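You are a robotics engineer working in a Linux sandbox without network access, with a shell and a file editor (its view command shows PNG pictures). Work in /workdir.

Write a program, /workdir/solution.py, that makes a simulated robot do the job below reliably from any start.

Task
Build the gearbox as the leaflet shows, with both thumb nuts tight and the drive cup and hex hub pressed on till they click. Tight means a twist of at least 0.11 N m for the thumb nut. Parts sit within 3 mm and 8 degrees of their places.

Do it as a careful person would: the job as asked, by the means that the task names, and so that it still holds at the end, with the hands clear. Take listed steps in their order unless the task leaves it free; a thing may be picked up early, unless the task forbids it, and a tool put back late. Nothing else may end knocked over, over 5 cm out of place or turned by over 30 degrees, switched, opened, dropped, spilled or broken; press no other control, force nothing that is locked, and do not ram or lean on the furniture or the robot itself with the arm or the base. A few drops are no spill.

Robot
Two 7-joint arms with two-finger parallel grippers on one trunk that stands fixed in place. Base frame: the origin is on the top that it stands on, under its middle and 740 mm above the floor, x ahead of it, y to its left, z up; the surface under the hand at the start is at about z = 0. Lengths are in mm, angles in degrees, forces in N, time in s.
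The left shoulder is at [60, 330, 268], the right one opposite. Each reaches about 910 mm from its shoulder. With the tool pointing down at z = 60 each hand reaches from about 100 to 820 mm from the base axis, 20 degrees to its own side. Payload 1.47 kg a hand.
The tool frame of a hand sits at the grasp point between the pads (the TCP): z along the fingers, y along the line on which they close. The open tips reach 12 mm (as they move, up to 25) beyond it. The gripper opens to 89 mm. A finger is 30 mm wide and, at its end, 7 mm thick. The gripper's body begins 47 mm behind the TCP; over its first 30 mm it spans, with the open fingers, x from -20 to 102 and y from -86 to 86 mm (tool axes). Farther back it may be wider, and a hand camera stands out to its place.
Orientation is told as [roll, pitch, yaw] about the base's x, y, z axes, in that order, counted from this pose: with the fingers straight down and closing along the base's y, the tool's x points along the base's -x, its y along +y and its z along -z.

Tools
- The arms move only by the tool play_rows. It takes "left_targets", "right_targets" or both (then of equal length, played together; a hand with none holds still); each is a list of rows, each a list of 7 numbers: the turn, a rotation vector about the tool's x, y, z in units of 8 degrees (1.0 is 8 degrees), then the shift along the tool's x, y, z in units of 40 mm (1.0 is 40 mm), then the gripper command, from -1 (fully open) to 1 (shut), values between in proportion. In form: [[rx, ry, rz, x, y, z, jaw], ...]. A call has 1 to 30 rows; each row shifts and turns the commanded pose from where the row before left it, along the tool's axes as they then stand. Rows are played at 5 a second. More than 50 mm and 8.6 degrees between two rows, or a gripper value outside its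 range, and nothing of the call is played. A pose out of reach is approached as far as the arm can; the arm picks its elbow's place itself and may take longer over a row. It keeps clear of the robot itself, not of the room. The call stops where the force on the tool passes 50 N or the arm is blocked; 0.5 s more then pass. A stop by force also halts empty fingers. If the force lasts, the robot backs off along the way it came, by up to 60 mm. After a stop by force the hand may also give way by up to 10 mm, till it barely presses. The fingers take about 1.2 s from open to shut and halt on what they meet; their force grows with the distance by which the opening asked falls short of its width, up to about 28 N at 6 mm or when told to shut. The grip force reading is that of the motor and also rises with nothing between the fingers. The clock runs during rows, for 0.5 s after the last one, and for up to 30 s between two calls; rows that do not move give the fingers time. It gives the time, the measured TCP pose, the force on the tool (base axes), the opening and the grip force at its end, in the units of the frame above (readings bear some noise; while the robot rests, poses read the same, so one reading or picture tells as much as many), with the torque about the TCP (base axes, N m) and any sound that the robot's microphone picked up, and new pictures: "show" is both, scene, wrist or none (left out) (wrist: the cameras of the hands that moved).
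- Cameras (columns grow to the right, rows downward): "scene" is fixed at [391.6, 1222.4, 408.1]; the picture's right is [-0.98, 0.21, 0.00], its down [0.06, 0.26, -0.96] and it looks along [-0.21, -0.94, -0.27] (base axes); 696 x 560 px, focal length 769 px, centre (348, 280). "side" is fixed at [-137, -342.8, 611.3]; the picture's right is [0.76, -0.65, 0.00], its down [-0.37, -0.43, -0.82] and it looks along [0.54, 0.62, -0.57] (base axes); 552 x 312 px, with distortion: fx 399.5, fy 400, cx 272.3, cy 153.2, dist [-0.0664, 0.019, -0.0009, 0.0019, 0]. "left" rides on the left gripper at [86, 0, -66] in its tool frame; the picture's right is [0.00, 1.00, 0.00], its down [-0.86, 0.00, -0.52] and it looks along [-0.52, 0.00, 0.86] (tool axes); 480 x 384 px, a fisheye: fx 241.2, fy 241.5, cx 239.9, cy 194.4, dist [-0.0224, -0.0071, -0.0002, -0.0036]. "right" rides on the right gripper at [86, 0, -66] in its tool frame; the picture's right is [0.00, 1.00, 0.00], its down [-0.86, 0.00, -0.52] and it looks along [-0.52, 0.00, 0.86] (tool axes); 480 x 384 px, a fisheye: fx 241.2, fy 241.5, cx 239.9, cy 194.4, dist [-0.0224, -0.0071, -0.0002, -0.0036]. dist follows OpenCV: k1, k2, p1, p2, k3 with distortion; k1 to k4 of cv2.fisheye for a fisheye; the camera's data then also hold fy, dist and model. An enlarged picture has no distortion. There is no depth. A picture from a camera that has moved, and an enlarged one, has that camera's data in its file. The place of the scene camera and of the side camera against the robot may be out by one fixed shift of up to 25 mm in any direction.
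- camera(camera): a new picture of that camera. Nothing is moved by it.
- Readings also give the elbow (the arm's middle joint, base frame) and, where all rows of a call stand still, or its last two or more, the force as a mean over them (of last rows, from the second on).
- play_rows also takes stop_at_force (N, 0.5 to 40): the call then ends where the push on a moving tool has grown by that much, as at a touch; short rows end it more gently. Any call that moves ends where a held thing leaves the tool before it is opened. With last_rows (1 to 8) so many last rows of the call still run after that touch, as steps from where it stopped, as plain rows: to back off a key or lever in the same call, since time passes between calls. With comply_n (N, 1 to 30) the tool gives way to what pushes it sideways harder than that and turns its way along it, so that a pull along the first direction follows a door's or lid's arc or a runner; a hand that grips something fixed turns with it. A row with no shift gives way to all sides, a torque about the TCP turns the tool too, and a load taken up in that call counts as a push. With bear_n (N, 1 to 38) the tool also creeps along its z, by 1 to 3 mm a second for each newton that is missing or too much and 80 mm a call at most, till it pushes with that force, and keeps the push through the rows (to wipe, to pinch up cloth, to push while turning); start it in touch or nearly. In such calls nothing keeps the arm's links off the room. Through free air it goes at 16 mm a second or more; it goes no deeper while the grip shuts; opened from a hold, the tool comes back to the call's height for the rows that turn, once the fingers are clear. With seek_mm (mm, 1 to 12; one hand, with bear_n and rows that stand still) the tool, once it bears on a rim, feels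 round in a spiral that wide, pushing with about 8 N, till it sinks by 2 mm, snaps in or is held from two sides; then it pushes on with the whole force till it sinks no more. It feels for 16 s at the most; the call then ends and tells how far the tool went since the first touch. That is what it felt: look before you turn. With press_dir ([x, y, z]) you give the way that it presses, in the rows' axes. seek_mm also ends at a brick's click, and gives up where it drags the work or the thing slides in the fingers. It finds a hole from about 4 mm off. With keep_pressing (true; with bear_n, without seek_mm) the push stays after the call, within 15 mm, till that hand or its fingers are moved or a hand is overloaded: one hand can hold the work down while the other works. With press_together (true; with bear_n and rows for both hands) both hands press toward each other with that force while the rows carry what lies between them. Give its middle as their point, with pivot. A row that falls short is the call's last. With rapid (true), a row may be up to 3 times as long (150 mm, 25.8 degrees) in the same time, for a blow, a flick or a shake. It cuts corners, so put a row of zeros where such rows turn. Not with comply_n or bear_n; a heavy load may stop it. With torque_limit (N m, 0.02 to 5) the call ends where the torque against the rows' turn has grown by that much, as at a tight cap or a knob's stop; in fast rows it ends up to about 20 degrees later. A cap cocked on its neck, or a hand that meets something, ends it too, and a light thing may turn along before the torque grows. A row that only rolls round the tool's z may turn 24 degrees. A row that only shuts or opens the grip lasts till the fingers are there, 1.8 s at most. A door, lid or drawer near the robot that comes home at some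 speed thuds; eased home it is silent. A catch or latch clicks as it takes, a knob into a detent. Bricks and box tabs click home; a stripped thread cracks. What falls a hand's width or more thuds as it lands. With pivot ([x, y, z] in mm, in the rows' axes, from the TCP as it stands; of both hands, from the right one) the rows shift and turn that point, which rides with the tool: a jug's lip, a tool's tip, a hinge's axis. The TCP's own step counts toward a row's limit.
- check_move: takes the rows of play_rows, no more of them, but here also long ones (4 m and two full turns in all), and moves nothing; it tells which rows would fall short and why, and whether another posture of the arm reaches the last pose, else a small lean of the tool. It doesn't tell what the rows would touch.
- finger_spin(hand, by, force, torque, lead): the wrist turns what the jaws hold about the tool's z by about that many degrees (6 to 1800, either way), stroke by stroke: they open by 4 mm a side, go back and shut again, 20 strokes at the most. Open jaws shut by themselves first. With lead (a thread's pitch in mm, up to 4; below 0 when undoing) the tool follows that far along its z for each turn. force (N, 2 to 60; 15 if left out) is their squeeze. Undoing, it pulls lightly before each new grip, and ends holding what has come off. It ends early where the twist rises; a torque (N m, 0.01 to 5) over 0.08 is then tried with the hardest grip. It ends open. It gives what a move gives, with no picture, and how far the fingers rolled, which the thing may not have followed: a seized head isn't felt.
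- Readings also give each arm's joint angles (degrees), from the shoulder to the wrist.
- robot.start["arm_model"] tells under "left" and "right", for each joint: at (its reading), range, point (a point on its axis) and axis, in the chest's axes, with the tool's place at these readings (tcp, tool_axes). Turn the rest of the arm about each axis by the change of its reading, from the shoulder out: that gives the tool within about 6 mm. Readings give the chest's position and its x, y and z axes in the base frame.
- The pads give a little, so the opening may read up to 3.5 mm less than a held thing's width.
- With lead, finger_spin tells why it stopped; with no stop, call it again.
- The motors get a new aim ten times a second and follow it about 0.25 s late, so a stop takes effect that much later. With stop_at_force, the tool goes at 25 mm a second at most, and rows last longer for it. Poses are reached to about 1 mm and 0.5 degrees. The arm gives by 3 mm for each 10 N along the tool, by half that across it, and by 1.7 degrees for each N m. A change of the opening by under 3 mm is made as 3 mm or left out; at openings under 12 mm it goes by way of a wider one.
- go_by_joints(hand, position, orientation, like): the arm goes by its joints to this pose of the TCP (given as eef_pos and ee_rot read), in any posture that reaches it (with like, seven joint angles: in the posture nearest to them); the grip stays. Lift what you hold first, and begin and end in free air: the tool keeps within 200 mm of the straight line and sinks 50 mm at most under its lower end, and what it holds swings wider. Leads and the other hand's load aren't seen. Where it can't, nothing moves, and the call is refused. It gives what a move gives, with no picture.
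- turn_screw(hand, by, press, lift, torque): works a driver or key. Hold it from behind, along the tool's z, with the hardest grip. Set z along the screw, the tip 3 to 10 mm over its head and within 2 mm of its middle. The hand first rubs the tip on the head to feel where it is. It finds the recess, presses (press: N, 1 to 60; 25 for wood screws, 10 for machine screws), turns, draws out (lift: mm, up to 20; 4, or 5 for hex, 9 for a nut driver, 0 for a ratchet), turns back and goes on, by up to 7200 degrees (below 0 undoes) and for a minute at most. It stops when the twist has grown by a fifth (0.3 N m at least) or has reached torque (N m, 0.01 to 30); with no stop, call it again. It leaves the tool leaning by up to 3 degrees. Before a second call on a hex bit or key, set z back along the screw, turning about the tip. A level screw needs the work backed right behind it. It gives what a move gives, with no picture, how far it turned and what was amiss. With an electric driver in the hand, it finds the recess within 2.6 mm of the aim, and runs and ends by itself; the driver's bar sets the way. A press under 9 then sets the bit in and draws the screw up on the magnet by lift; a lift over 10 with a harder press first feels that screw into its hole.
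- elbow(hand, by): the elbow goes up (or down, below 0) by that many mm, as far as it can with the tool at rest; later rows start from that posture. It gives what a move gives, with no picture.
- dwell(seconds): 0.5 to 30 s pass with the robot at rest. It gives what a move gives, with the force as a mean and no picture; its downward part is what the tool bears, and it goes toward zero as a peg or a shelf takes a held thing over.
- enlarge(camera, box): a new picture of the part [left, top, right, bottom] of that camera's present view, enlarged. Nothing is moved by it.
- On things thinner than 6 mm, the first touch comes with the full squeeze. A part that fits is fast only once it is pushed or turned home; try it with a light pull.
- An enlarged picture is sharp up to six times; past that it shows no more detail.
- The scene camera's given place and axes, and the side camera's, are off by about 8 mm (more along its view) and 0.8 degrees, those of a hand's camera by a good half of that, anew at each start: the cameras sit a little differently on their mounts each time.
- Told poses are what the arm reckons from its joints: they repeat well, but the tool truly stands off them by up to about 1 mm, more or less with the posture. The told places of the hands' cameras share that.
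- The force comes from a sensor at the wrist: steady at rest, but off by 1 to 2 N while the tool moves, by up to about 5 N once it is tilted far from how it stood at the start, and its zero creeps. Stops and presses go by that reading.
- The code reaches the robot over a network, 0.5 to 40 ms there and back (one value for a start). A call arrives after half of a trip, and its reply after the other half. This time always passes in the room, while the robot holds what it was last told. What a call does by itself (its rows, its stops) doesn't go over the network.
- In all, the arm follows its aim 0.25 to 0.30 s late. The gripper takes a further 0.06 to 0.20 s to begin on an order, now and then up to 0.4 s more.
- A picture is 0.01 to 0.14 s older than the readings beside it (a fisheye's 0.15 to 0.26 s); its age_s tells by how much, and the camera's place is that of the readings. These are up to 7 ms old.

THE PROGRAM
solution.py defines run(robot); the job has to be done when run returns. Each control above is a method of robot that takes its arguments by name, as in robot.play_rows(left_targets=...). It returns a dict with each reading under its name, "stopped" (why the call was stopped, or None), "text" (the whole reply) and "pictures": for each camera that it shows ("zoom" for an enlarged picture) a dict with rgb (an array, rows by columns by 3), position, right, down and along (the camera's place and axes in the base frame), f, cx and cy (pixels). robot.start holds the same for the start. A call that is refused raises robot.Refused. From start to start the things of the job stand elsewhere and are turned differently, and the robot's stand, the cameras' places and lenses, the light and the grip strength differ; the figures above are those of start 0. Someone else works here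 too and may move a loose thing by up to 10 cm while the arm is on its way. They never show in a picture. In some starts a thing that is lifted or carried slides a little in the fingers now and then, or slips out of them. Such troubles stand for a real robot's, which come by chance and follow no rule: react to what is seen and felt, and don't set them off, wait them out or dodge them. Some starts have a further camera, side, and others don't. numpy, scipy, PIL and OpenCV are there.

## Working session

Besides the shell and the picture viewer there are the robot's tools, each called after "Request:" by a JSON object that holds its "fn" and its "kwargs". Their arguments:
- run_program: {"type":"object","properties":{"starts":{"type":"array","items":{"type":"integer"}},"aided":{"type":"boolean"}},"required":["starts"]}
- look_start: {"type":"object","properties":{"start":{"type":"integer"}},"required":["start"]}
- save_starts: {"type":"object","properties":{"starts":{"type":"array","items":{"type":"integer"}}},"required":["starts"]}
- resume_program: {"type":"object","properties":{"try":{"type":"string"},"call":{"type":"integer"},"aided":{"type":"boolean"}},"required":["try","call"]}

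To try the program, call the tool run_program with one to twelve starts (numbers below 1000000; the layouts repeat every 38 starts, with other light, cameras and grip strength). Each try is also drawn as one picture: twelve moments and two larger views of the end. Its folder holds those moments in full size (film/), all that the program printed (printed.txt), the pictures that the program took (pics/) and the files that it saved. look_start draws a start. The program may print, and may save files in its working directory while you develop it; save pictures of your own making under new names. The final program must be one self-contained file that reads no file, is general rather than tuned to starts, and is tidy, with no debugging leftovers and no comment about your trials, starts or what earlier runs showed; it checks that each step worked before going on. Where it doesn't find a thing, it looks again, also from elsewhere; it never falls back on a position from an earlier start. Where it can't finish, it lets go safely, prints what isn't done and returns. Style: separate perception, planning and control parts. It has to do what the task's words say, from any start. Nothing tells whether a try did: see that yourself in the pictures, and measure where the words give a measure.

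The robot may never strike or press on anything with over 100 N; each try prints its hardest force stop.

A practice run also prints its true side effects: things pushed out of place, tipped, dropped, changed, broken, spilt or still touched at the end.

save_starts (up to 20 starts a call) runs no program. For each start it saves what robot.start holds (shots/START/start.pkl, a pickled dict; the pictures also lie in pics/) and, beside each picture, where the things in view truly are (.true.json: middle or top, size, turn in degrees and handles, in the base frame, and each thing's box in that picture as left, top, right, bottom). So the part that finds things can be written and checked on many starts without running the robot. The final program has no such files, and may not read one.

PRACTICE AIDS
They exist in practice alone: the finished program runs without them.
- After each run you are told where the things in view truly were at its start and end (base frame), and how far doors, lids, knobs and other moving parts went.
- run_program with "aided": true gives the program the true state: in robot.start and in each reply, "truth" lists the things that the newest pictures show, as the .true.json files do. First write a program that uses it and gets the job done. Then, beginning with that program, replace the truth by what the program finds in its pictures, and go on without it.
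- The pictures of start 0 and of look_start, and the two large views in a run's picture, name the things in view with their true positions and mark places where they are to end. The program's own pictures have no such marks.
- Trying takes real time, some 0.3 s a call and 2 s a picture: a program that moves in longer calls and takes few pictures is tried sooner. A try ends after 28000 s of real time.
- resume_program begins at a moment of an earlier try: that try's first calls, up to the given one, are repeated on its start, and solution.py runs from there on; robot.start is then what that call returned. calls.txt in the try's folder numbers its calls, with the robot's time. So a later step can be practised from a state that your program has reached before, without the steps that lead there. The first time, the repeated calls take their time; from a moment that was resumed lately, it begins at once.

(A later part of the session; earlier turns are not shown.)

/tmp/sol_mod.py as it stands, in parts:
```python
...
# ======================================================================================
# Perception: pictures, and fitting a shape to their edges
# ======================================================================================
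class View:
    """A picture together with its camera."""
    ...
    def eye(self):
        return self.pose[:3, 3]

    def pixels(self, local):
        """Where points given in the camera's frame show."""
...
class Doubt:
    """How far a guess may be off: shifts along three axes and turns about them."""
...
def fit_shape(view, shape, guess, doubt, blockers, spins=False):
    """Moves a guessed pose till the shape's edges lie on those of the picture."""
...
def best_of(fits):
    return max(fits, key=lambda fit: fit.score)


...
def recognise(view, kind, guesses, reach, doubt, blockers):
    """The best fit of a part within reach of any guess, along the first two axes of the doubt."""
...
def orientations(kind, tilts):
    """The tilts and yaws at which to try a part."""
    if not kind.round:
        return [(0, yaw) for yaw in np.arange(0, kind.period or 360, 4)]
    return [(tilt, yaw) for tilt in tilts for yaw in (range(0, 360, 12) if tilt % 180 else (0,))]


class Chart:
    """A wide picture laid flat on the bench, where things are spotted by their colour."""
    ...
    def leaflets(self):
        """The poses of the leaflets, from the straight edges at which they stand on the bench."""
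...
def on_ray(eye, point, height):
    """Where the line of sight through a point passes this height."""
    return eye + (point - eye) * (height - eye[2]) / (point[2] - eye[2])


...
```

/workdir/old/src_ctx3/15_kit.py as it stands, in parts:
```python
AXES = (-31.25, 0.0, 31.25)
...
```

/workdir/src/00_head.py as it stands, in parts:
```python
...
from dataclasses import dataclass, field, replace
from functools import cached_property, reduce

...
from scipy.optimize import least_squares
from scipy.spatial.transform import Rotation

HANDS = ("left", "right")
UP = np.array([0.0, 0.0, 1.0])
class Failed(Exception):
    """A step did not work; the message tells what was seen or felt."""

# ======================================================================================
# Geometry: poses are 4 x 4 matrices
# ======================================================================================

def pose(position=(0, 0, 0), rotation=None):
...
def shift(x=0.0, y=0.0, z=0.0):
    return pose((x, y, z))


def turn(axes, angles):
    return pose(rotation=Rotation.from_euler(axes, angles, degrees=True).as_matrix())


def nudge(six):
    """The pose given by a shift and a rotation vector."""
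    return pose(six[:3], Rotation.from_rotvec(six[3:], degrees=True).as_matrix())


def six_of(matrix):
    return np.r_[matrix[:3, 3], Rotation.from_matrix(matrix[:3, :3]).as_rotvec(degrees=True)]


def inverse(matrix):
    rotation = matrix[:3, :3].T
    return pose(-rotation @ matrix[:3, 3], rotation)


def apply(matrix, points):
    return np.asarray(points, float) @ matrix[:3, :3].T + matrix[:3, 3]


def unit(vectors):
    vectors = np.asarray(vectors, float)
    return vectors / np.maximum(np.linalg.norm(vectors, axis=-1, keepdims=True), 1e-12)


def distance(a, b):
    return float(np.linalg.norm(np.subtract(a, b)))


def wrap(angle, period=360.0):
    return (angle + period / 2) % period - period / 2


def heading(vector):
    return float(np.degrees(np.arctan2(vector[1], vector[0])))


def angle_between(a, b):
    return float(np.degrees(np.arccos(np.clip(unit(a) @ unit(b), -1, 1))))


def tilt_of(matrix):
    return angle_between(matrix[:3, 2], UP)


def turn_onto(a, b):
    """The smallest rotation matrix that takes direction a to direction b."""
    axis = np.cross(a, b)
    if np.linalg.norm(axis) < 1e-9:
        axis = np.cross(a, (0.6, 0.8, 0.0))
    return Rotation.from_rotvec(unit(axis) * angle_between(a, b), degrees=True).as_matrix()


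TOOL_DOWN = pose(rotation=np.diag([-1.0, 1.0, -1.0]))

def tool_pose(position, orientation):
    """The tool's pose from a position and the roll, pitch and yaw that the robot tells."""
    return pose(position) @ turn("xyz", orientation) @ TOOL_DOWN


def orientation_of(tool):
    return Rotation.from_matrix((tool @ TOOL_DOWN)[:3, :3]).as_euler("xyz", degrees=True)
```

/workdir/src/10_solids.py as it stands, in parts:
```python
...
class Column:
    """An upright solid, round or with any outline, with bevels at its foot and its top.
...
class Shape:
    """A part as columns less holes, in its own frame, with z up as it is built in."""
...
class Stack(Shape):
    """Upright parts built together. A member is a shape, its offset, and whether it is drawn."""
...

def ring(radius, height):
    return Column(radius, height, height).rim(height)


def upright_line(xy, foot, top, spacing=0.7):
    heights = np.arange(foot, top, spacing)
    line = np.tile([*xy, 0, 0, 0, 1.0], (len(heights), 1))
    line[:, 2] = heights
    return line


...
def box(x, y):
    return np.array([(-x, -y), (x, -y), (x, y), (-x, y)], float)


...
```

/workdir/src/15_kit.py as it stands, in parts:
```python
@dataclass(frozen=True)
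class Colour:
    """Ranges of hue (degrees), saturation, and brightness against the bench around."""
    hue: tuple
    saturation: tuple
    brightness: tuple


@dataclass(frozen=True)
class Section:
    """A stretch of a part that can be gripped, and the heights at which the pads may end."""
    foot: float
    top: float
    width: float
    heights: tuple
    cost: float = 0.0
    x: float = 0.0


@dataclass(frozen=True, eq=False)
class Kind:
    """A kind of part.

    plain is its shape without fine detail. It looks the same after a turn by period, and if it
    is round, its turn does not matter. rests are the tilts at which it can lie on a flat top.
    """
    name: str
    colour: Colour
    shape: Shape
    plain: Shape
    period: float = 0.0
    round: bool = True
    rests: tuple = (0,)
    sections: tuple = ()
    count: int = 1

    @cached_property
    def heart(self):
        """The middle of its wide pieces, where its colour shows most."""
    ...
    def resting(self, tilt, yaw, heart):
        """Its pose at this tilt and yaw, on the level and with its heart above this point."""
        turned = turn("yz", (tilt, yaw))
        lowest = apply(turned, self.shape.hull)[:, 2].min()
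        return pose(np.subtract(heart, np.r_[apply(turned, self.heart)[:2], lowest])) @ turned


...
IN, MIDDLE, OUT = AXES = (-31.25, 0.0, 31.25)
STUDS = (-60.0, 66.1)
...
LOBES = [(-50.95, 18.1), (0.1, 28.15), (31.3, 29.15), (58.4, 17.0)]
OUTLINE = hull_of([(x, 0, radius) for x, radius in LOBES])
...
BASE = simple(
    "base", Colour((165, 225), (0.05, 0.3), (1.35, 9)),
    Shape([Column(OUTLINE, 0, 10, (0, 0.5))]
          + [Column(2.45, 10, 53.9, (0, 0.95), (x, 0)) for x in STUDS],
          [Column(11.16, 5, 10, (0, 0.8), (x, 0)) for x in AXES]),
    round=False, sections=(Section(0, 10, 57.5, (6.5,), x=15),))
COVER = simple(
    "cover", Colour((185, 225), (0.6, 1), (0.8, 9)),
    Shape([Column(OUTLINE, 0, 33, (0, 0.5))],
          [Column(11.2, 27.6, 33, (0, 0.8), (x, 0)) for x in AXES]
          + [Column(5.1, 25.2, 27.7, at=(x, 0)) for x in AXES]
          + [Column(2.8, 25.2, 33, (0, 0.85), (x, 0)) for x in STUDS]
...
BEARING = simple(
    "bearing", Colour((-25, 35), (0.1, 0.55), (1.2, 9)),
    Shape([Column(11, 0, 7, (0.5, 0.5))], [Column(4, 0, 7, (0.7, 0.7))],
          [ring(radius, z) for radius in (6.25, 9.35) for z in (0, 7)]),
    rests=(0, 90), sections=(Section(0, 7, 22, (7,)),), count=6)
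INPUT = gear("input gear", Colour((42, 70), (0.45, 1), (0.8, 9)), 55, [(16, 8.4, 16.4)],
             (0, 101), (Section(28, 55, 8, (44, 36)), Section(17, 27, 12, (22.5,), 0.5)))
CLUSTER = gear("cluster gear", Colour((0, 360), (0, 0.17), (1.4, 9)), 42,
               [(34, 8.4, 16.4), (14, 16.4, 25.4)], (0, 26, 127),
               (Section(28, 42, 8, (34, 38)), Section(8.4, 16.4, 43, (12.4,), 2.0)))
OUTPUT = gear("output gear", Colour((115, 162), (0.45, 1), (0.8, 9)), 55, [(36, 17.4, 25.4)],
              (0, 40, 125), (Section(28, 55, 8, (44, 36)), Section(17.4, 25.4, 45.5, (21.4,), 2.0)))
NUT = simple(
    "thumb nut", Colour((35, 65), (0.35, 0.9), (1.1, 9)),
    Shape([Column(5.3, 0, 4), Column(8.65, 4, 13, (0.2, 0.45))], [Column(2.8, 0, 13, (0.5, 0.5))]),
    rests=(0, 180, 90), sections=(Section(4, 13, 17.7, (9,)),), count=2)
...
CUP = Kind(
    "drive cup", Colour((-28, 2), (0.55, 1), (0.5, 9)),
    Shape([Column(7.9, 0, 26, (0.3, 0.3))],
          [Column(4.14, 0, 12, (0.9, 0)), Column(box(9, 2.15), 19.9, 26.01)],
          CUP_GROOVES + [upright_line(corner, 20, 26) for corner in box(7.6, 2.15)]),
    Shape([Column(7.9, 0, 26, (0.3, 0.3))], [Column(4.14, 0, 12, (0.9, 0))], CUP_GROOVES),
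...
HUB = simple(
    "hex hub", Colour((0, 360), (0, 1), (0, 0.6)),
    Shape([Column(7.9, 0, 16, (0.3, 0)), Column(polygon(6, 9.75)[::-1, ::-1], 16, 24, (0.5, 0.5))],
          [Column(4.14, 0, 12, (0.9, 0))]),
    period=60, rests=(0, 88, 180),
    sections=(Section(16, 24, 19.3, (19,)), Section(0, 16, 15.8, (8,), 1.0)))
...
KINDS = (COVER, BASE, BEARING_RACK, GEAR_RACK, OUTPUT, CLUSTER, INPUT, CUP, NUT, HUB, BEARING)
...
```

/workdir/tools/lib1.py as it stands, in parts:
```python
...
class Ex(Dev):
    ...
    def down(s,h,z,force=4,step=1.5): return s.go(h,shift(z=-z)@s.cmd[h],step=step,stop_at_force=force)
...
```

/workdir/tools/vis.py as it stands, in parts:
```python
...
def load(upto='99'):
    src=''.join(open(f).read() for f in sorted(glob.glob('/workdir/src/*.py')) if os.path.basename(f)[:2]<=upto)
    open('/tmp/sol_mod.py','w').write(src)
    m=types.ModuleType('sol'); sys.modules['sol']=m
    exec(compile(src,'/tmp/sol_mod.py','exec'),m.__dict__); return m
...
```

```bash
cd /workdir && git init -q 2>/dev/null; mv src/40_kin.py old/40_kin.py && python - <<'E'
p='/workdir/src/15_kit.py'; s=open(p).read()
i=s.index('@dataclass(frozen=True)\nclass Seat:')
s=s[:i]+'''@dataclass(frozen=True)
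class Seat:
    """A part's place on the base, with the heights of its foot on the way in.

    The part may first touch at meet. The hand lowers it toward lowest, till it pushes with
    force, and may let go once it is under enough. Left alone, it then stays at home.
    """
    name: str
    kind: Kind
    x: float
    meet: float
    enough: float
    lowest: float
    home: float
    force: float = 4.0

    def pose(self, height=None):
        return shift(self.x, 0, self.home if height is None else height)


AXIS_NAMES = dict(zip(AXES, ("IN", "middle", "OUT")))
LOWER_BEARINGS = [Seat(f"{AXIS_NAMES[x]} bearing in the base", BEARING, x, 10, 8.8, 5.5, 5) for x in AXES]
GEARS = [Seat(kind.name, kind, x, 12, 8, 5, 5.5) for kind, x in zip((INPUT, CLUSTER, OUTPUT), AXES)]
LID = Seat("cover", COVER, 0, 35.5, 13, 9.5, 10, 6.0)
NUTS = [Seat(f"{end} thumb nut", NUT, x, 54, 51.5, 47, 47.6, 3.0) for end, x in zip(("IN", "OUT"), STUDS)]
UPPER_BEARINGS = [Seat(f"{AXIS_NAMES[x]} bearing in the cover", BEARING, x, 47.5 if x == MIDDLE else 60.5,
                       41.8, 38.5, 37.6) for x in AXES]
CAPS = [Seat(kind.name, kind, x, 60.5, 56, 50, 47, 6.0) for kind, x in ((CUP, IN), (HUB, OUT))]
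SEATS = LOWER_BEARINGS + GEARS + [LID] + NUTS + UPPER_BEARINGS + CAPS
NUT_SEATED, NUT_PITCH, NUT_TWIST = 43.0, 0.8, 0.11
CAP_PRESSED = 44.6

LEAFLET_WIDTH = 420.0
LEAFLET = Shape([Column([(0, 0), (196, 0), (196, 150), (140, 268), (132, 268)],
                        -LEAFLET_WIDTH / 2, LEAFLET_WIDTH / 2)])


'''
open(p,'w').write(s)

p='/workdir/src/10_solids.py'; s=open(p).read()
s=s.replace('''def ring(radius, height):''','''class Block:
    """A box along the axes, between two corners."""

    def __init__(self, low, high):
        self.middle, self.half = np.add(low, high) / 2, np.subtract(high, low) / 2
        self.size = float(np.linalg.norm(self.half))

    def gap(self, points):
        beyond = np.abs(points - self.middle) - self.half
        return np.linalg.norm(np.maximum(beyond, 0), axis=-1) + np.minimum(beyond.max(axis=-1), 0)


class Balls:
    """Balls, each with the margin that it is to keep; centres may hold many placings of them."""

    def __init__(self, centres, radii, margins):
        self.centres, self.radii, self.margins = centres, radii, margins

    def __add__(self, other):
        return Balls(np.concatenate([self.centres, other.centres], axis=-2),
                     np.r_[self.radii, other.radii], np.r_[self.margins, other.margins])

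    def at(self, poses):
        placed = self.centres @ np.swapaxes(poses[..., :3, :3], -1, -2) + poses[..., None, :3, 3]
        return Balls(placed, self.radii, self.margins)

    @cached_property
    def middle(self):
        return self.centres.reshape(-1, 3).mean(axis=0)

    @cached_property
    def size(self):
        return float((np.linalg.norm(self.centres - self.middle, axis=-1) + self.radii).max())

    def gap(self, points):
        return (cdist(points, self.centres.reshape(-1, 3)) - self.radii).min(axis=1)


@dataclass(eq=False)
class Obstacle:
    """A shape at a pose, which may truly stand off by its slack."""
    shape: object
    pose: np.ndarray = field(default_factory=pose)
    slack: float = 0.0

    def gap(self, points, exact_within):
        """How far these points lie from it; farther than exact_within, at least how far."""
        local = apply(inverse(self.pose), points)
        gap = np.linalg.norm(local - self.shape.middle, axis=-1) - self.shape.size
        near = gap < exact_within + self.slack
        if near.any():
            gap[near] = self.shape.gap(local[near])
        return gap - self.slack


def ring(radius, height):''')
open(p,'w').write(s)

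p='/workdir/src/00_head.py'; s=open(p).read()
s=s.replace('from functools import cached_property, reduce','from functools import cache, cached_property, reduce')
s=s.replace('from scipy.spatial.transform import Rotation','from scipy.spatial.distance import cdist\nfrom scipy.spatial.transform import Rotation')
s=s.replace('''

# ======================================================================================
# Geometry''','''

class Lost(Failed):
    """A part is not where it was: it was moved, or it left the fingers."""


# ======================================================================================
# Geometry''')
s=s.replace('''def tool_pose(position''','''def leaning(yaw, tilt=0.0):
    """The tool turned to this yaw and leaning; with a positive tilt its camera goes lower."""
    return turn("yz", (-tilt, yaw)) @ TOOL_DOWN


def tool_pose(position''')
open(p,'w').write(s)
E
cat > src/17_body.py <<'E'
# ======================================================================================
# The robot's body
# ======================================================================================

OPEN = 88.8
PAD_HALF_WIDTH, PAD_LENGTH = 15.0, 36.0
FINGER = Shape([Column(box(16, 3.5), 0, 42, at=(0, 3.5)), Column(box(8, 3.5), 8.5, 50, at=(0, 10))])
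TRUNK = [Obstacle(Shape([Column(55, 0, 85)]), slack=3), Obstacle(Block((-105, -35, 80), (62, 35, 120)), slack=3),
         Obstacle(Block((-200, -35, 120), (25, 35, 700)), slack=3)]
ARM_STAND = Shape([Column(63, 0, 25), Column(52, 25, 160), Column(66, 160, 330)])


def tip_reach(width):
    """How far the fingertips stand beyond the TCP at this opening."""
    return np.sqrt(55.0 ** 2 - (width / 2 - 8.9) ** 2) - 30.04


def fingers(tool, width):
    """Both fingers, each as a shape with its pose."""
    finger = shift(0, -width / 2, tip_reach(width)) @ turn("x", 180)
    return [(FINGER, tool @ turn("z", side) @ finger) for side in (0, 180)]


@cache
def hand_balls(opening, closing_to=None):
    """Balls that fill the hand, in the tool's frame, with the tips as far out as they will come."""
    tip, pad = tip_reach(opening if closing_to is None else closing_to), opening / 2
    finger = ([(x, pad + y, tip - 1, 1, 1) for x in (-14, 14) for y in (1, 6)]
              + [(x, pad + 3.5, tip - z, 3.5, 1) for x in (-11.5, -4, 4, 11.5) for z in (3.5, 11, 22, 36)]
              + [(x, pad + 9.5, tip - z, 4, 1) for x in (-4, 4) for z in (12.5, 22, 32)]
              + [(0, pad + 12, tip - 52, 17, 2), (0, 37 + 0.33 * opening, -45, 20, 4),
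                 (0, 22, -72, 30, 4), (0, 16, -105, 38, 5), (0, 16, -135, 38, 5)])
    camera = [(92, 0, -68, 22, 5), (70, 0, -95, 10, 5), (50, 0, -120, 10, 5)]
    wrist = [(-46, 0, -95, 24, 5), (0, 0, -170, 45, 8), (0, 0, -210, 45, 8), (0, 0, -247, 45, 8)]
    rows = np.vstack([finger, np.multiply(finger, (1, -1, 1, 1, 1)), camera, wrist])
    return Balls(rows[:, :3], rows[:, 3], rows[:, 4])


class Kinematics:
    """Forward and inverse kinematics of one arm, for many postures at once."""

    def __init__(self, model, chest):
        self.zero = np.array(model["at"], float)
        self.low, self.high = np.array(model["range"], float).T
        self.points = np.array(model["point"], float) + chest
        self.axes = unit(model["axis"])
        tool_axes = Rotation.from_matrix(np.array(model["tool_axes"]).T).as_matrix()
        self.tool = pose(np.array(model["tcp"]) + chest, tool_axes)
        self.shoulder = self.points[0]
        self.sense = np.sign(self.axes[0, 2])
        self.skew = np.array([np.cross(np.eye(3), axis) for axis in self.axes])
        self.stand = Obstacle(ARM_STAND, shift(*self.shoulder[:2]), 2.0)

    def forward(self, joints):
        """Gives the tool's poses, and each joint's point and axis."""
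        change = np.radians(np.atleast_2d(joints) - self.zero)
        count = len(change)
        rotation, offset = np.tile(np.eye(3), (count, 1, 1)), np.zeros((count, 3))
        points, axes = np.empty((count, 7, 3)), np.empty((count, 7, 3))
        for i, skew in enumerate(self.skew):
            points[:, i] = rotation @ self.points[i] + offset
            axes[:, i] = rotation @ self.axes[i]
            angle = change[:, i, None, None]
            rotation = rotation @ (np.eye(3) + np.sin(angle) * skew + (1 - np.cos(angle)) * (skew @ skew))
            offset = points[:, i] - rotation @ self.points[i]
        motion = np.tile(np.eye(4), (count, 1, 1))
        motion[:, :3, :3], motion[:, :3, 3] = rotation, offset
        return motion @ self.tool, points, axes

    def solve(self, tools, seeds=None):
        """Joint angles for these tool poses, and which of them are well within the arm's range."""
        joints = self.elbow_up(tools) if seeds is None else np.array(seeds, float)
        free, lever = [0, 1, 3, 4, 5, 6], 200.0
        miss = np.full(len(joints), np.inf)
        busy = np.arange(len(joints))
        for _ in range(20):
            if not len(busy):
                break
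            now, points, axes = self.forward(joints[busy])
            twist = Rotation.from_matrix(tools[busy, :3, :3] @ now[:, :3, :3].transpose(0, 2, 1)).as_rotvec()
            error = np.c_[tools[busy, :3, 3] - now[:, :3, 3], lever * twist]
            miss[busy] = np.linalg.norm(error, axis=1)
            jacobian = np.concatenate([np.cross(axes, now[:, None, :3, 3] - points), lever * axes], axis=2)[:, free]
            normal = jacobian @ jacobian.transpose(0, 2, 1) + 25.0 * np.eye(6)
            step = np.degrees(np.linalg.solve(normal, jacobian @ error[..., None])[..., 0])
            joints[busy[:, None], free] += step / np.maximum(1, np.abs(step).max(axis=1, keepdims=True) / 35)
            busy = busy[miss[busy] > 0.2]
        joints[:, [0, 4, 6]] = wrap(joints[:, [0, 4, 6]])
        stretch = np.linalg.norm(self.forward(joints)[1][:, 5] - self.shoulder, axis=1)
        return joints, (miss < 1.0) & (self.slack(joints) > 12) & (stretch < 635)

    def elbow_up(self, tools):
        """Postures from which to solve for these tool poses."""
        wrist = tools[:, :3, 3] - 247 * tools[:, :3, 2] - self.shoulder
        bearing = np.degrees(np.arctan2(wrist[:, 1], wrist[:, 0]))
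        yaw = np.degrees(np.arctan2(-tools[:, 0, 1], tools[:, 1, 1]))
        joints = np.tile([0.0, 10.0, 0.0, 115.0, 0.0, 55.0, 0.0], (len(tools), 1))
        joints[:, 0] = self.sense * bearing
        joints[:, 6] = wrap(self.sense * (bearing - yaw) - 180)
        return joints

    def slack(self, joints):
        """How far the joint that is nearest to its end stands from it."""
        return np.minimum(joints - self.low, self.high - joints).min(axis=-1)

    def links(self, joints):
        """Balls that fill the upper arm, and balls that fill the forearm with the elbow."""
        _, points, axes = self.forward(joints)
        upper = [points[:, 0] + back * self.sense * axes[:, 2] for back in (0, 100, 200)]
        fore = [points[:, 5] - back * self.sense * axes[:, 4] for back in (0, 70, 140, 210, 280)]
        return (Balls(np.stack(upper, axis=1), np.array([100.0, 70, 65]), np.full(3, 10.0)),
                Balls(np.stack(fore + [points[:, 3]], axis=1), np.array([60.0, 50, 50, 50, 55, 80]),
                      np.full(6, 10.0)))

    def body(self, joints, tool, width):
        """The whole arm with its hand, as an obstacle."""
        upper, fore = self.links(joints)
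        return Obstacle(upper + fore + hand_balls(round(width)).at(tool[None]))


E
cat > src/27_bench.py <<'E'
@dataclass(eq=False)
class Thing:
    """A loose thing on the bench."""
    kind: Kind
    pose: np.ndarray


class Bench:
    """What is known of the bench: the loose things, the leaflets, and what is built on the base."""

    def __init__(self):
        self.things, self.leaflets = [], []
        self.built = {}
        self.assembly = BASE
        self.span = None

    @property
    def base(self):
        return next(iter(self.all(BASE)), None)

    def all(self, kind):
        return [thing for thing in self.things if thing.kind is kind]

    def model(self, kind):
        """The kind as it now looks: the base bears what is built on it."""
        return self.assembly if kind is BASE else kind

    def heart(self, thing):
        return apply(thing.pose, self.model(thing.kind).heart)

    def missing(self, kind):
        return kind.count - len(self.all(kind)) - sum(seat.kind is kind for seat in self.built)

    def build(self, seat, height):
        """Notes the height of the foot of the part in this seat, or with None that it is empty."""
        self.built = {other: z for other, z in {**self.built, seat: height}.items() if z is not None}
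        shut = LID in self.built
        stack = Stack([(BASE.shape, np.zeros(3), True)]
                      + [(other.kind.plain, other.pose(z)[:3, 3], other.kind in (BEARING, COVER))
                         for other, z in self.built.items() if not (shut and other in LOWER_BEARINGS)])
        self.assembly = replace(BASE, shape=stack, plain=stack, colour=(COVER if shut else BASE).colour)

    def note_span(self):
        """Notes the stretch of the bench that the kit takes up."""
        ys = [self.heart(thing)[1] for thing in self.things] + list(self.span or ())
        self.span = (min(ys), max(ys))

    def supports(self, kind, eye, point):
        """The heights on which a part that is seen along this line may rest."""
        heights, floor = {0.0}, 0.0
        for thing in self.things:
            if not thing.kind.round and tilt_of(thing.pose) < 5:
                for solid in self.model(thing.kind).plain.solids:
                    inset = solid.inset(apply(inverse(thing.pose), on_ray(eye, point, solid.top + 5)))
                    if solid.radius > 5.5 and inset > -6:
                        heights.add(solid.top)
                        floor = max(floor, solid.top * (inset > 10))
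        heights = {height for height in heights if height >= floor}
        for seat in SEATS if self.base else ():
            place = (self.base.pose @ seat.pose())[:3, 3]
            if seat.kind is kind and distance(on_ray(eye, point, seat.home + kind.heart[2]), place) < 12 + kind.heart[2]:
                heights.add(seat.home)
        return sorted(heights, reverse=True)

    def is_known(self, kind, where):
        """Whether a part of this kind is already noted at this pose."""
        poses = [thing.pose for thing in self.all(kind)]
        if self.base:
            poses += [self.base.pose @ seat.pose(z) for seat, z in self.built.items() if seat.kind is kind]
        return any(distance(apply(other, kind.heart), apply(where, kind.heart)) < kind.shape.size for other in poses)

    def loose(self, without=None):
        return [Obstacle(self.model(thing.kind).plain, thing.pose, 0.0 if thing.kind is BASE else 1.0)
                for thing in self.things if thing is not without]

    def furniture(self):
        return [Obstacle(LEAFLET, leaflet, 6.0) for leaflet in self.leaflets] + TRUNK

    def unknown(self):
        """The room that the hands keep out of, since no picture has shown it to be empty."""
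        far = 1500.0
        low, high = self.span or ((self.heart(self.base)[1] + way * 60 for way in (-1, 1)) if self.base else (0, 0))
        blocks = [((-far, high + 110, 0), (far, far, 145)), ((-far, -far, 0), (far, low - 160, 145)),
                  ((-far, -far, 0), (far, min(-440, low - 400), far)), ((735, -far, 0), (far, far, far))]
        if not self.span:
            blocks.append(((-far, -far, 0), (far, far, 70 if self.base else 145)))
        if not self.leaflets:
            blocks.append(((425, -far, 0), (far, far, 280)))
        return [Obstacle(Block(*corners)) for corners in blocks]


E
cat > src/40_plan.py <<'E'
# ======================================================================================
# Planning: holds, postures and routes
# ======================================================================================

LIFT = 75.0
MOST_TILT = 61.0
SPINS = np.array([turn("z", angle) for angle in range(0, 360, 15)])


@dataclass(frozen=True, eq=False)
class Hold:
    """How a part lies in the hand: the tool's pose in the part's frame, and the width gripped."""
    tool: np.ndarray
    width: float
    cost: float = 0.0


@dataclass(eq=False)
class Posture:
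    tool: np.ndarray
    joints: np.ndarray


@dataclass(eq=False)
class Stop:
    """Where a hand works on a part, with the posture above from which it comes down."""
    hand: str
    at: Posture
    above: Posture
    opening: float
    cost: float


@dataclass(eq=False)
class Transfer:
    thing: Thing
    hold: Hold
    take: Stop
    cost: float


@dataclass(eq=False)
class Tightening:
    """One hand holds the gearbox; the other rolls through an arc, starting at its stop."""
    holder: Stop
    spinner: Stop
    arc: float
    cost: float


def other_hand(hand):
    return HANDS[hand == HANDS[0]]


def pad_pose(width, tilt, corner, yaw=0.0):
    """The tool's pose when a point near the end of its pads lies at the origin."""
    return leaning(yaw, tilt) @ shift(-corner, 0, 4 - tip_reach(width))


@cache
def holds_of(kind):
    """The ways to grip a part firmly, without a finger or the hand's body running into it."""
    holds = []
    tilts, sides = (range(-165, 181, 15), (0,)) if kind.round else (range(-45, 46, 15), (0, 180))
    for section, tilt, corner, side in itertools.product(kind.sections, tilts, (0, -12, 12), sides):
        axis = upright_line((section.x, 0), section.foot, section.top, 0.25)[:, :3]
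        balls = hand_balls(section.width)
        for rank, height in enumerate(section.heights):
            tool = shift(section.x, 0, height) @ pad_pose(section.width, tilt, corner, side)
            x, _, z = apply(inverse(tool), axis).T
            within = tip_reach(section.width) - z
            touch = 0.25 * np.sum((np.abs(x) <= PAD_HALF_WIDTH) & (within >= 0) & (within <= PAD_LENGTH))
            if touch >= 3.5 and (kind.plain.gap(balls.at(tool).centres) - balls.radii).min() > -0.7:
                on_edge = corner != 0 and abs(wrap(tilt, 180)) < 30
                holds.append(Hold(tool, section.width, section.cost + 0.25 * rank + on_edge + 2 / touch))
    return holds


def turns_of(kind, where):
    """The poses that a part at this pose cannot be told from, as far as gripping it goes."""
    if not kind.round:
        return where[None]
    axis = where[:3, 2]
    if abs(axis[2]) > 0.98:
        level = np.diag([1.0, np.sign(axis[2]), np.sign(axis[2])])
        return pose(where[:3, 3], turn_onto(level[2], axis) @ level) @ SPINS
    across = unit(np.cross(UP, axis))
    return pose(where[:3, 3], np.column_stack([np.cross(across, axis), across, axis])) @ SPINS[[0, 12]]


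def leans_of(tools):
    return np.degrees(np.arccos(np.clip(-tools[:, 2, 2], -1, 1)))


def leeway(balls, obstacles):
    """For each placing of the balls: how many margins they keep from the top and each obstacle."""
    gaps = [balls.centres[..., 2]]
    for obstacle in obstacles:
        gaps.append(obstacle.gap(balls.centres, balls.radii + 12 * balls.margins))
    return np.array([((gap - balls.radii) / balls.margins).min(axis=-1) for gap in gaps])


def crowding(leeways):
    """The cost of coming this near to things; infinite where a margin is not kept."""
    return np.where(leeways.min(axis=0) >= 1, np.sum(1 / np.clip(leeways, 1, 12) - 1 / 12, axis=0), np.inf)


def effort(joints, goal):
    return float(np.abs((goal - joints) * (1, 1, 1, 1, 0.6, 0.6, 0.4)).max()) / 150


def cheapest(options):
    return min(options, key=lambda option: option.cost, default=None)


class Planner:
    """Finds postures and routes that keep the arms clear of the bench's things and of each other."""

    def __init__(self, arms, bench):
        self.arms, self.bench = arms, bench
        self.shunned = []

    # ---- the room ----

    def fixtures(self):
        return self.bench.furniture() + self.bench.unknown() + [arm.kinematics.stand for arm in self.arms.values()]

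    def obstacles(self, hand, without=None):
        """What is in this hand's way once the other is parked."""
        other = other_hand(hand)
        parked = self.parking(other)
        return (self.fixtures() + self.bench.loose(without)
                + [self.arms[other].kinematics.body(parked.joints, parked.tool, OPEN)])

    def arm_leeway(self, hand, joints, balls, obstacles):
        """The leeway of the forearm, and that of the hand's balls from their own upper arm."""
        kinematics = self.arms[hand].kinematics
        upper, fore = kinematics.links(joints)
        apart = np.linalg.norm(balls.centres[:, :, None] - upper.centres[:, None], axis=3)
        own = (apart - upper.radii - balls.radii[:, None]).min(axis=(1, 2)) / 5
        return np.vstack([leeway(fore, [each for each in obstacles if each is not kinematics.stand]), own])

    def postures(self, hand, tools, balls, obstacles, seeds=None):
        """The joint angles for these tool poses, and their costs."""
        kinematics = self.arms[hand].kinematics
        joints, solved = kinematics.solve(tools, seeds)
        placed = balls.at(tools)
        cost = (crowding(leeway(placed, obstacles)) + crowding(self.arm_leeway(hand, joints, placed, obstacles))
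                + 8 / np.maximum(kinematics.slack(joints), 1) + np.maximum(25 - np.abs(joints[:, 5]), 0) / 10)
        for shunned in self.shunned:
            if shunned[0] == hand:
                cost += 1.5 * (np.abs(tools - shunned[1])[:, :3] / (0.4, 0.4, 0.4, 25) < 1).all(axis=(1, 2))
        return joints, np.where(solved, cost, np.inf)

    def shun(self, hand, tool):
        """Makes later plans avoid a pose at which something went wrong."""
        self.shunned.append((hand, tool))

    def parking(self, hand):
        """A posture high up and to the arm's own side, where it is out of the other's way."""
        shoulder = self.arms[hand].kinematics.shoulder
        tools = np.array([shift(*shoulder[:2], 350) @ turn("z", bearing * np.sign(shoulder[1])) @ shift(330) @ leaning(180)
                          for bearing in (60, 40, 20, 0, -15)])
        joints, cost = self.postures(hand, tools, hand_balls(OPEN), self.fixtures())
        best = np.argmax(np.r_[np.isfinite(cost[:-1]), True])
        return Posture(tools[best], joints[best])

    # ---- looking ----

    def viewpoints(self, hand, mount, target, reach):
        """Postures from which the camera looks at the target from this far, with their costs."""
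        sight = apply(mount, (0, 0, reach))
        lean = np.array([0, -20, 18] * 12)
        tools = np.array([pose(target) @ leaning(30 * (k // 3), tilt) @ pose(-sight) for k, tilt in enumerate(lean)])
        obstacles = self.obstacles(hand)
        joints, cost = self.postures(hand, tools, hand_balls(OPEN), obstacles)
        cost += np.abs(lean) / 60
        return [(cost[k] + effort(self.arms[hand].joints, joints[k]), Posture(tools[k], joints[k]))
                for k in np.flatnonzero(np.isfinite(cost))
                if not in_the_way(obstacles[-1:] + self.fixtures()[:0] + self.bench.furniture(), (tools[k] @ mount)[:3, 3], target[None])[0]]

    def beside(self, stop, offset):
        """A posture to one side of the one above a stop, from which the camera sees past the load."""
        tools = np.array([stop.above.tool @ shift(0, side) for side in (offset, -offset)])
        joints, cost = self.postures(stop.hand, tools, self.arms[stop.hand].balls(), self.obstacles(stop.hand),
                                     [stop.above.joints] * 2)
        best = cost.argmin()
        return Posture(tools[best], joints[best]) if np.isfinite(cost[best]) else stop.above

    # ---- taking and leaving parts ----

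    def stops(self, hand, tools, width, opening, obstacles):
        """Those of these tool poses that the hand can come straight down to."""
        balls = hand_balls(opening, width)
        tools = tools[leans_of(tools) <= MOST_TILT]
        for lift in (0, 7, 16, 30, 50):
            if len(tools):
                tools = tools[leeway(balls.at(shift(z=lift) @ tools), obstacles).min(axis=0) >= 1]
        if not len(tools):
            return []
        raised = shift(z=LIFT) @ tools
        joints, cost = self.postures(hand, tools, balls, obstacles)
        above, cost_above = self.postures(hand, raised, balls, obstacles, joints)
        cost += 0.3 * cost_above + (leans_of(tools) / 45) ** 2
        return [Stop(hand, Posture(tools[k], joints[k]), Posture(raised[k], above[k]), opening, cost[k])
                for k in np.flatnonzero(np.isfinite(cost) & (np.abs(above - joints).max(axis=1) < 40))]

    def takes(self, hand, thing, hold):
        tools, obstacles = turns_of(thing.kind, thing.pose) @ hold.tool, self.obstacles(hand)
        return (self.stops(hand, tools, hold.width, hold.width + 12, obstacles)
                or [replace(stop, cost=stop.cost + 0.5)
                    for stop in self.stops(hand, tools, hold.width, hold.width + 7, obstacles)])

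    def leaves(self, hand, hold, goals, without=None):
        return self.stops(hand, goals @ hold.tool, hold.width, max(hold.width + 7, 16), self.obstacles(hand, without))

    def nearest(self, stops):
        """The best of these stops, counting the way there."""
        return min(stops, default=None, key=lambda stop: stop.cost + effort(self.arms[stop.hand].joints, stop.above.joints))

    def transfer(self, thing, goals):
        """The best way to take a thing such that the same hand can leave it at one of these poses."""
        starts = turns_of(thing.kind, thing.pose)
        ranked = []
        for hold in holds_of(self.bench.model(thing.kind)):
            leans = np.array([leans_of(poses @ hold.tool).min() for poses in (starts, goals)])
            if leans.max() <= MOST_TILT:
                ranked.append((hold.cost + np.sum((leans / 45) ** 2), hold))
        options, enough = [], np.inf
        for least, hold in sorted(ranked, key=lambda entry: entry[0]):
            if least > enough:
                break
            for hand, arm in self.arms.items():
                takes = self.takes(hand, thing, hold)
                leaves = self.leaves(hand, hold, goals, thing) if takes else []
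                for take in takes if leaves else ():
                    onward = min(leave.cost + effort(take.above.joints, leave.above.joints) for leave in leaves)
                    cost = hold.cost + take.cost + effort(arm.joints, take.above.joints) + onward
                    options.append(Transfer(thing, hold, take, cost))
                    enough = min(enough, max(least + 0.2, cost - 3.0))
        return cheapest(options)

    def seat_goals(self, seat):
        return turns_of(seat.kind, self.bench.base.pose @ seat.pose(seat.enough + 1))

    def free_spots(self, without=None):
        """Points of the bench that both hands reach, and how much room there is round each."""
        spots = np.array([(x, y, 0.0) for x in range(160, 480, 20) for y in range(-300, 301, 20)])
        away = np.array([np.linalg.norm((spots - arm.kinematics.shoulder)[:, :2], axis=1) for arm in self.arms.values()])
        spots = spots[(away.min(axis=0) > 250) & (away.max(axis=0) < 660)]
        room = np.min([each.gap(spots + 5 * UP, np.inf) for each in self.fixtures() + self.bench.loose(without)], axis=0)
        return spots, room

    def rests(self, kind, tilt, without=None):
        """Poses at a few roomy spots in which a part can be set down at this tilt."""
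        spots, room = self.free_spots(without)
        worth = np.minimum(room, kind.shape.size + 70) - np.abs(spots[:, 1]) / 10
        worth[room < kind.shape.size + 8] = -np.inf
        goals = []
        for _ in range(3):
            spot = spots[worth.argmax()]
            if np.isfinite(worth.max()):
                yaws = range(0, 360, 30) if tilt % 180 or not kind.round else (0,)
                goals += [turns_of(kind, kind.resting(tilt, yaw, spot)) for yaw in yaws]
            worth[np.linalg.norm(spots - spot, axis=1) < 70] = -np.inf
        return np.vstack(goals + [np.empty((0, 4, 4))])

    # ---- the thumb nuts ----

    def tightening(self, seat, base, built):
        """How to hold the gearbox at this pose by its other end, and turn the nut of this seat."""
        far = next(other for other in NUTS if other is not seat)
        height, width = (NUT_SEATED + 9, 17.3) if far in built else (NUT_SEATED + 6, 4.9)
        grips = np.array([base @ far.pose(height) @ spin @ pad_pose(width, tilt, -12)
                          for spin in SPINS for tilt in (-60, -50, -35)])
        shut = Stack([(BASE.shape, np.zeros(3), True)]
                     + [(other.kind.plain, other.pose()[:3, 3], True) for other in GEARS + [LID]])
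        room = self.fixtures() + self.bench.loose(self.bench.base)
        options = []
        for spinner in HANDS:
            circle = self.circle(spinner, pose((base @ seat.pose(NUT_GRIP_HEIGHT))[:3, 3]), room)
            if circle:
                holders = self.stops(other_hand(spinner), grips, width, width + 14, room + [Obstacle(shut, base)])
                for holder in sorted(holders, key=lambda stop: stop.cost)[:24]:
                    options += self.free_arc(circle, holder)
        return cheapest(options)

    def circle(self, hand, centre, obstacles):
        """The stops round a nut, in the order of tightening, over the range of the last joint."""
        tools = np.array([centre @ pad_pose(NUT_OPENING, 0, 0, yaw) for yaw in range(0, 360, 12)])
        stops = self.stops(hand, tools, NUT_OPENING, NUT_OPENING, obstacles)
        return sorted(stops, key=lambda stop: stop.at.joints[6] * self.arms[hand].kinematics.sense)

    def free_arc(self, circle, holder):
        """The longest run of stops in the circle that keeps clear of the holding arm, if any will do."""
        hand = circle[0].hand
        other = [self.arms[holder.hand].kinematics.body(holder.at.joints, holder.at.tool, holder.opening)]
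        free = np.ones(len(circle), bool)
        for postures in zip(*((stop.at, stop.above) for stop in circle)):
            balls = hand_balls(NUT_OPENING).at(np.array([posture.tool for posture in postures]))
            joints = np.array([posture.joints for posture in postures])
            free &= np.vstack([leeway(balls, other), self.arm_leeway(hand, joints, balls, other)]).min(axis=0) >= 1
        rolls = np.array([stop.at.joints[6] for stop in circle])[free]
        runs = np.split(np.flatnonzero(free), np.flatnonzero(np.abs(np.diff(rolls)) > 13) + 1)
        run = max(runs, key=len)
        run = run[max(0, len(run) - 23) // 2:][:23]
        if len(run) < 10:
            return []
        first = circle[run[0]]
        return [Tightening(holder, first, 12.0 * (len(run) - 1), holder.cost + first.cost + 60 / len(run))]

    def can_tighten(self, base):
        return all(self.tightening(seat, base, NUTS[:k]) for k, seat in enumerate(NUTS))

    def better_places(self):
        """Free poses for the base at which both hands can work on both nuts; the best come first."""
        base, model = self.bench.base, self.bench.assembly
        spots, _ = self.free_spots(base)
        poses = np.array([pose(spot) @ spin for spot in spots for spin in SPINS[::2]])
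        outline = Column(OUTLINE, 0, 0).rim(5.0, spacing=12)[::6, :3]
        rim = Balls(outline, np.zeros(len(outline)), np.ones(len(outline))).at(poses).centres
        room = np.min([each.gap(rim, 60).min(axis=1) for each in self.fixtures() + self.bench.loose(base)], axis=0)
        inside = np.array([min((BASE.plain.gap(apply(inverse(where), self.bench.heart(thing) * (1, 1, 0)))
                                for thing in self.bench.things if thing is not base), default=99) for where in poses])
        worth = np.minimum(room, 35) - np.abs(poses[:, 1, 3]) / 8 - np.abs(poses[:, 0, 3] - 300) / 10
        order = [k for k in np.argsort(-worth) if min(room[k], inside[k]) > 12]
        return (poses[k] for k in order[:40] if self.can_tighten(poses[k]))

    # ---- routes ----

    def route(self, hand, goal):
        """Postures through which the arm can swing to the goal, with what it holds."""
        arm = self.arms[hand]
        start = Posture(arm.tool, arm.joints)
        obstacles = self.fixtures() + self.bench.loose() + [self.arms[other_hand(hand)].body()]
        needed = np.minimum(self.route_leeway(hand, np.array([start.joints, goal.joints]), obstacles).min(axis=1) - 0.6, 3)
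        needed = np.where(needed > 0, needed, 1.3 * needed - 1)
        first, last = self.raised(hand, start), self.raised(hand, goal)
        middles = self.waypoints(hand, (start.joints + goal.joints) / 2)
        routes = ([[]] + [[via] for via in first + last] + [list(vias) for vias in zip(first, last)]
                  + [[via] for via in middles]
                  + [[a, via, b] for a, b in zip(first, last) for via in middles])
        for vias in routes:
            legs = itertools.pairwise([start, *vias, goal])
            if all((self.route_leeway(hand, between(a.joints, b.joints), obstacles).min(axis=1) >= needed).all()
                   for a, b in legs):
                return vias + [goal]
        raise Failed(f"no free route for the {hand} arm")

    def route_leeway(self, hand, joints, obstacles):
        arm = self.arms[hand]
        balls = arm.balls().at(arm.kinematics.forward(joints)[0])
        balls = Balls(balls.centres, balls.radii, np.maximum(balls.margins, 3))
        return np.vstack([leeway(balls, obstacles), self.arm_leeway(hand, joints, balls, obstacles)])

    def raised(self, hand, posture):
        """Postures higher up than this one, the higher ones also nearer to the middle of the reach."""
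        kinematics = self.arms[hand].kinematics
        outward = (posture.tool[:3, 3] - kinematics.shoulder) * (1, 1, 0)
        back = unit(outward) * np.clip(400 - np.linalg.norm(outward), -80, 80)
        tools = np.array([pose(share * back + lift * UP) @ posture.tool for share, lift in ((0, 50), (0.5, 110), (1, 200))])
        joints, solved = kinematics.solve(tools, [posture.joints] * len(tools))
        return [Posture(tools[k], joints[k]) if solved[k] else posture for k in range(len(tools))]

    def waypoints(self, hand, joints):
        """Upright postures over the bench through which to go round things."""
        kinematics = self.arms[hand].kinematics
        tools = np.array([shift(*kinematics.shoulder[:2], height) @ turn("z", bearing) @ shift(330) @ leaning(180)
                          for height in (220, 350) for bearing in (joints[0] * kinematics.sense, 0)])
        upright, _ = kinematics.solve(tools)
        rolled = upright.copy()
        rolled[:, 6] = joints[6]
        joints = np.vstack([rolled, upright])
        return [Posture(*each) for each in zip(kinematics.forward(joints)[0], joints)]


def between(start, goal):
    """Joint angles at close steps from one posture to another."""
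    steps = np.abs((goal - start) / (1.5, 1.5, 1.5, 1.5, 3, 3, 6)).max()
    return np.linspace(start, goal, int(steps) + 2)


E
```

```text
(no output)
```

```bash
cd /workdir && python - <<'E'
p='/workdir/src/40_plan.py'; s=open(p).read()
i=s.index('    def viewpoints('); j=s.index('    def beside(')
s=s[:i]+'''    def lookout(self, hands, target, reach, earlier=()):
        """A hand and a posture from which its camera sees the target, unlike the earlier eyes."""
        options = []
        for hand in hands:
            arm, obstacles = self.arms[hand], self.obstacles(hand)
            yaws, leans = np.array(list(itertools.product(range(0, 360, 20), (0, -20, 18)))).T
            back = pose(-apply(arm.mount, (0, 0, reach)))
            tools = np.array([pose(target) @ leaning(yaw, lean) @ back for yaw, lean in zip(yaws, leans)])
            joints, costs = self.postures(hand, tools, arm.balls(), obstacles)
            screens = self.bench.furniture() + [each.kinematics.stand for each in self.arms.values()] + obstacles[-1:]
            for k in np.flatnonzero(np.isfinite(costs)):
                eye = (tools[k] @ arm.mount)[:3, 3]
                novelty = min([angle_between(eye - target, other - target) for other in earlier] + [50])
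                cost = costs[k] + abs(leans[k]) / 30 + effort(arm.joints, joints[k]) - novelty / 10
                if not in_the_way(screens, eye, target[None])[0]:
                    options.append((cost, hand, Posture(tools[k], joints[k])))
        return min(options, key=lambda option: option[0], default=(0, None, None))[1:]

'''+s[j:]
s=s.replace('MOST_TILT = 61.0\n','MOST_TILT = 61.0\nNUT_GRIP_HEIGHT, NUT_OPENING = 56.0, 22.0\n')
open(p,'w').write(s)
E
cat > src/30_eyes.py <<'E'
SURE = 0.4
RESTING = Doubt((4, 4, 0.7), (1, 1, 6))
ROUGH = Doubt((5, 5, 4), (1.5, 1.5, 6))
ASKEW = Doubt((5, 5, 5), (10, 10, 10))


def in_the_way(obstacles, eye, points):
    """For each point, whether any of these obstacles stands between it and the eye."""
    along = np.linspace(45, np.linalg.norm(points - eye, axis=1) - 10, 80, axis=1)
    samples = eye + unit(points - eye)[:, None] * along[..., None]
    return np.any([(obstacle.gap(samples, 3) < 3).any(axis=1) for obstacle in obstacles], axis=0)


def guesses_along(kind, eye, point, support, attitudes):
    """Poses in which a part rests at this height, with its heart on the line from the eye to a point."""
    guesses = []
    for tilt, yaw in attitudes:
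        resting = kind.resting(tilt, yaw, support * UP)
        heart = apply(resting, kind.heart)
        guesses.append(pose(on_ray(eye, point, heart[2]) - heart) @ resting)
    return guesses


def same_spin(kind, found, guess):
    """The found pose, of a round part turned about its axis to be most like the guess."""
    if not kind.round:
        return found
    return pose(found[:3, 3], turn_onto(guess[:3, 2], found[:3, 2]) @ guess[:3, :3])


def camera_correction(sightings):
    """How a camera sits off its told place, from views of one thing that stands level on the bench.

    Each sighting is the told pose of the camera, and the thing's pose in the camera's frame.
    """
    seen = sightings[0][0] @ sightings[0][1]
    level = shift(*seen[:2, 3]) @ turn("z", heading(seen[:3, 0]))

    def misses(x):
        thing = level @ nudge(x[6:])
        return np.concatenate(
            [six_of(inverse(thing) @ told @ nudge(x[:6]) @ local) / (0.2, 0.2, 0.3, 0.3, 0.3, 0.12)
             for told, local in sightings] + [x / (4, 4, 4, 0.4, 0.4, 0.4, 99, 99, 0.4, 0.1, 0.1, 99)])

    best = least_squares(misses, np.zeros(12))
    return nudge(best.x[:6]), level @ nudge(best.x[6:]), float(np.abs(best.fun).max())


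class Eyes:
    """The cameras on the hands. What they see is noted on the bench."""

    def __init__(self, robot, arms, bench):
        self.robot, self.arms, self.bench = robot, arms, bench
        self.corrections = {}

    def view(self, hand, picture):
        return View(picture, self.corrections.get(hand, np.eye(4)))

    def wide(self, hand):
        return self.view(hand, self.robot.camera(camera=hand)["pictures"][hand])

    def close(self, hand, point, radius):
        """An enlarged view of what lies within this radius of a point."""
        arm = self.arms[hand]
        local = apply(inverse(arm.tool @ arm.mount @ self.corrections.get(hand, np.eye(4))), point)
        middle, half = arm.lens.pixels(local), arm.lens.focal[0] * radius / np.linalg.norm(local)
        if not arm.lens.inside(middle):
            raise Failed(f"the {hand} camera does not look that way")
        box = np.clip([middle - half, middle + half], 0, (arm.lens.width, arm.lens.height))
        return self.view(hand, self.robot.enlarge(camera=hand, box=box.ravel().tolist())["pictures"]["zoom"])

    def blockers(self, view, point, radius, but=None):
        """The fingers, and the known things that may hide part of what lies round this point."""
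        shapes = [each for arm in self.arms.values() for each in arm.shapes()]
        shapes += [(self.bench.model(thing.kind).plain, thing.pose) for thing in self.bench.things if thing is not but]
        way = unit(point - view.eye)
        return [(shape, where) for shape, where in shapes
                if np.linalg.norm(np.cross(apply(where, shape.middle) - view.eye, way)) < shape.size + radius]

    def doubt(self, hand):
        return RESTING if hand in self.corrections else ROUGH

    # ---- finding things ----

    def find_leaflets(self, hand):
        view = self.wide(hand)
        for leaflet in Chart(view).leaflets():
            same = [distance(leaflet[:3, 3], other[:3, 3]) < LEAFLET_WIDTH / 2 for other in self.bench.leaflets]
            if not any(same):
                self.bench.leaflets.append(leaflet)
            elif abs(leaflet[1, 3] - view.eye[1]) < 290:
                self.bench.leaflets[same.index(True)] = leaflet

    def search(self, hand, kinds, askew=False):
        """Looks from where the hand stands for what is missing of these kinds."""
        chart = Chart(self.wide(hand))
        for kind in kinds:
            tries = self.bench.missing(kind) + 3
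            for spot in self.open_spots(chart, kind)[:tries]:
                if self.bench.missing(kind):
                    fit = self.identify(hand, kind, on_ray(chart.eye, spot, 10.0), askew)
                    if fit.score > SURE and not self.bench.is_known(kind, fit.pose):
                        self.bench.things.append(Thing(kind, fit.pose))

    def open_spots(self, chart, kind):
        """The chart's spots for this kind that are not accounted for by anything known."""
        spots = chart.spots(self.bench.model(kind)) if self.bench.missing(kind) else np.empty((0, 3))
        if self.bench.base or self.bench.span:
            low, high = self.bench.span or [self.bench.heart(self.bench.base)[1] + way * 350 for way in (-1, 1)]
            spots = spots[(spots[:, 1] > low - 250) & (spots[:, 1] < high + 200)]
        known = [Obstacle(thing.kind.plain, thing.pose, -2.0) for thing in self.bench.things if thing.kind.round]
        known += [Obstacle(kind.plain, self.bench.base.pose @ seat.pose(z)) for seat, z in self.bench.built.items()
                  if seat.kind is kind and self.bench.base]
        robot = [each for arm in self.arms.values() for each in (arm.body(), arm.kinematics.stand)]
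        spots = spots[:60]
        return spots[~in_the_way(known + robot + self.bench.furniture(), chart.eye, spots)] if len(spots) else spots

    def identify(self, hand, kind, point, askew):
        """The best fit of a part of this kind that shows near a point."""
        model = self.bench.model(kind)
        reach = 18 + model.shape.size / 5
        radius = max(62, 1.15 * model.shape.size + reach)
        view = self.close(hand, point, radius)
        blockers = self.blockers(view, point, radius)
        fit = self.fit_resting(hand, view, kind, point, reach, orientations(model, model.rests), blockers)
        if fit.score < SURE and askew:
            fit = best_of([fit, self.fit_askew(view, kind, point, reach, blockers)])
        if fit.score > 0.7 * SURE:
            fit = best_of([fit, recognise(view, model, [fit.pose], reach / 2, self.doubt(hand), blockers)])
        return self.maybe_askew(view, model, fit, blockers)

    def fit_resting(self, hand, view, kind, point, reach, attitudes, blockers):
        model = self.bench.model(kind)
        supports = self.bench.supports(kind, view.eye, point) if kind.sections else [0.0]
        return best_of([recognise(view, model, guesses_along(model, view.eye, point, support, attitudes),
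                                  reach, self.doubt(hand), blockers) for support in supports])

    def fit_askew(self, view, kind, point, reach, blockers):
        model = self.bench.model(kind)
        attitudes = list(itertools.product(range(12, 180 if kind.round else 40, 15), range(0, 360, 18)))
        return best_of([recognise(view, model, guesses_along(model, view.eye, point, support, attitudes),
                                  reach, ASKEW, blockers)
                        for support in self.bench.supports(kind, view.eye, point)[:2]])

    @staticmethod
    def maybe_askew(view, model, fit, blockers):
        """The fit, or one that is free to lean and to lie higher if that is clearly better."""
        if fit.score < 0.5 * SURE:
            return fit
        free = fit_shape(view, model.shape, fit.pose, ASKEW, blockers, model.round)
        return free if free.score > fit.score + 0.08 else fit

    # ---- measuring known things ----

    def measure(self, hand, thing):
        """Gives a close view of a known thing, and the best fit near its noted pose."""
        model, heart = self.bench.model(thing.kind), self.bench.heart(thing)
        radius = max(50, model.shape.size + 15)
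        view = self.close(hand, heart, radius)
        blockers = self.blockers(view, heart, radius, thing)
        axis = thing.pose[:3, 2 if model.round else 0]
        tilt = min(model.rests, key=lambda rest: abs(rest - tilt_of(thing.pose)))
        attitudes = [(tilt, heading(axis) + off) for off in ((0, -5, 5) if tilt % 180 or not model.round else (0,))]
        if model.round or thing.kind is COVER:
            fit = self.fit_resting(hand, view, thing.kind, heart, 12, attitudes, blockers)
        else:
            fit = recognise(view, model, guesses_along(model, view.eye, heart, 0, attitudes), 16, self.doubt(hand), blockers)
        if fit.score < SURE or abs(tilt - tilt_of(thing.pose)) > 4:
            fit = best_of([fit, recognise(view, model, [thing.pose], 12, ASKEW, blockers)])
        return view, self.maybe_askew(view, model, fit, blockers)

    def check(self, hand, thing):
        """Notes where a known thing now stands. If it has gone, looks round for it."""
        _, fit = self.measure(hand, thing)
        moved = distance(apply(fit.pose, self.bench.model(thing.kind).heart), self.bench.heart(thing))
        if fit.score > SURE and moved > 7:
            thing.pose = fit.pose
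            _, fit = self.measure(hand, thing)
        if fit.score > SURE:
            thing.pose = fit.pose
            return
        self.bench.things.remove(thing)
        self.search(hand, [thing.kind])
        raise Lost(f"the {thing.kind.name} is not where it was", self.bench.heart(thing))

    def check_load(self, hand):
        """Gives the pose in which the part lies in the fingers, or None if it does not show there."""
        arm = self.arms[hand]
        model, hold = arm.load.model, arm.load.hold
        guess = arm.tool @ inverse(hold.tool)
        view = self.close(hand, apply(guess, model.shape.middle), max(42, model.shape.size + 10))
        blockers = fingers(arm.tool, hold.width)
        pads = arm.tool @ shift(z=tip_reach(hold.width) - 6)
        doubt = Doubt((1.5, 1.5, 0.5), (0.7, 0.7, 3), arm.tool[:3, [2, 0, 1]])
        for swings, reach in (((0,), 4), (range(-36, 37, 6), 14)):
            guesses = [pads @ turn("y", swing) @ inverse(pads) @ guess for swing in swings]
            fit = recognise(view, model, guesses, reach, doubt, blockers)
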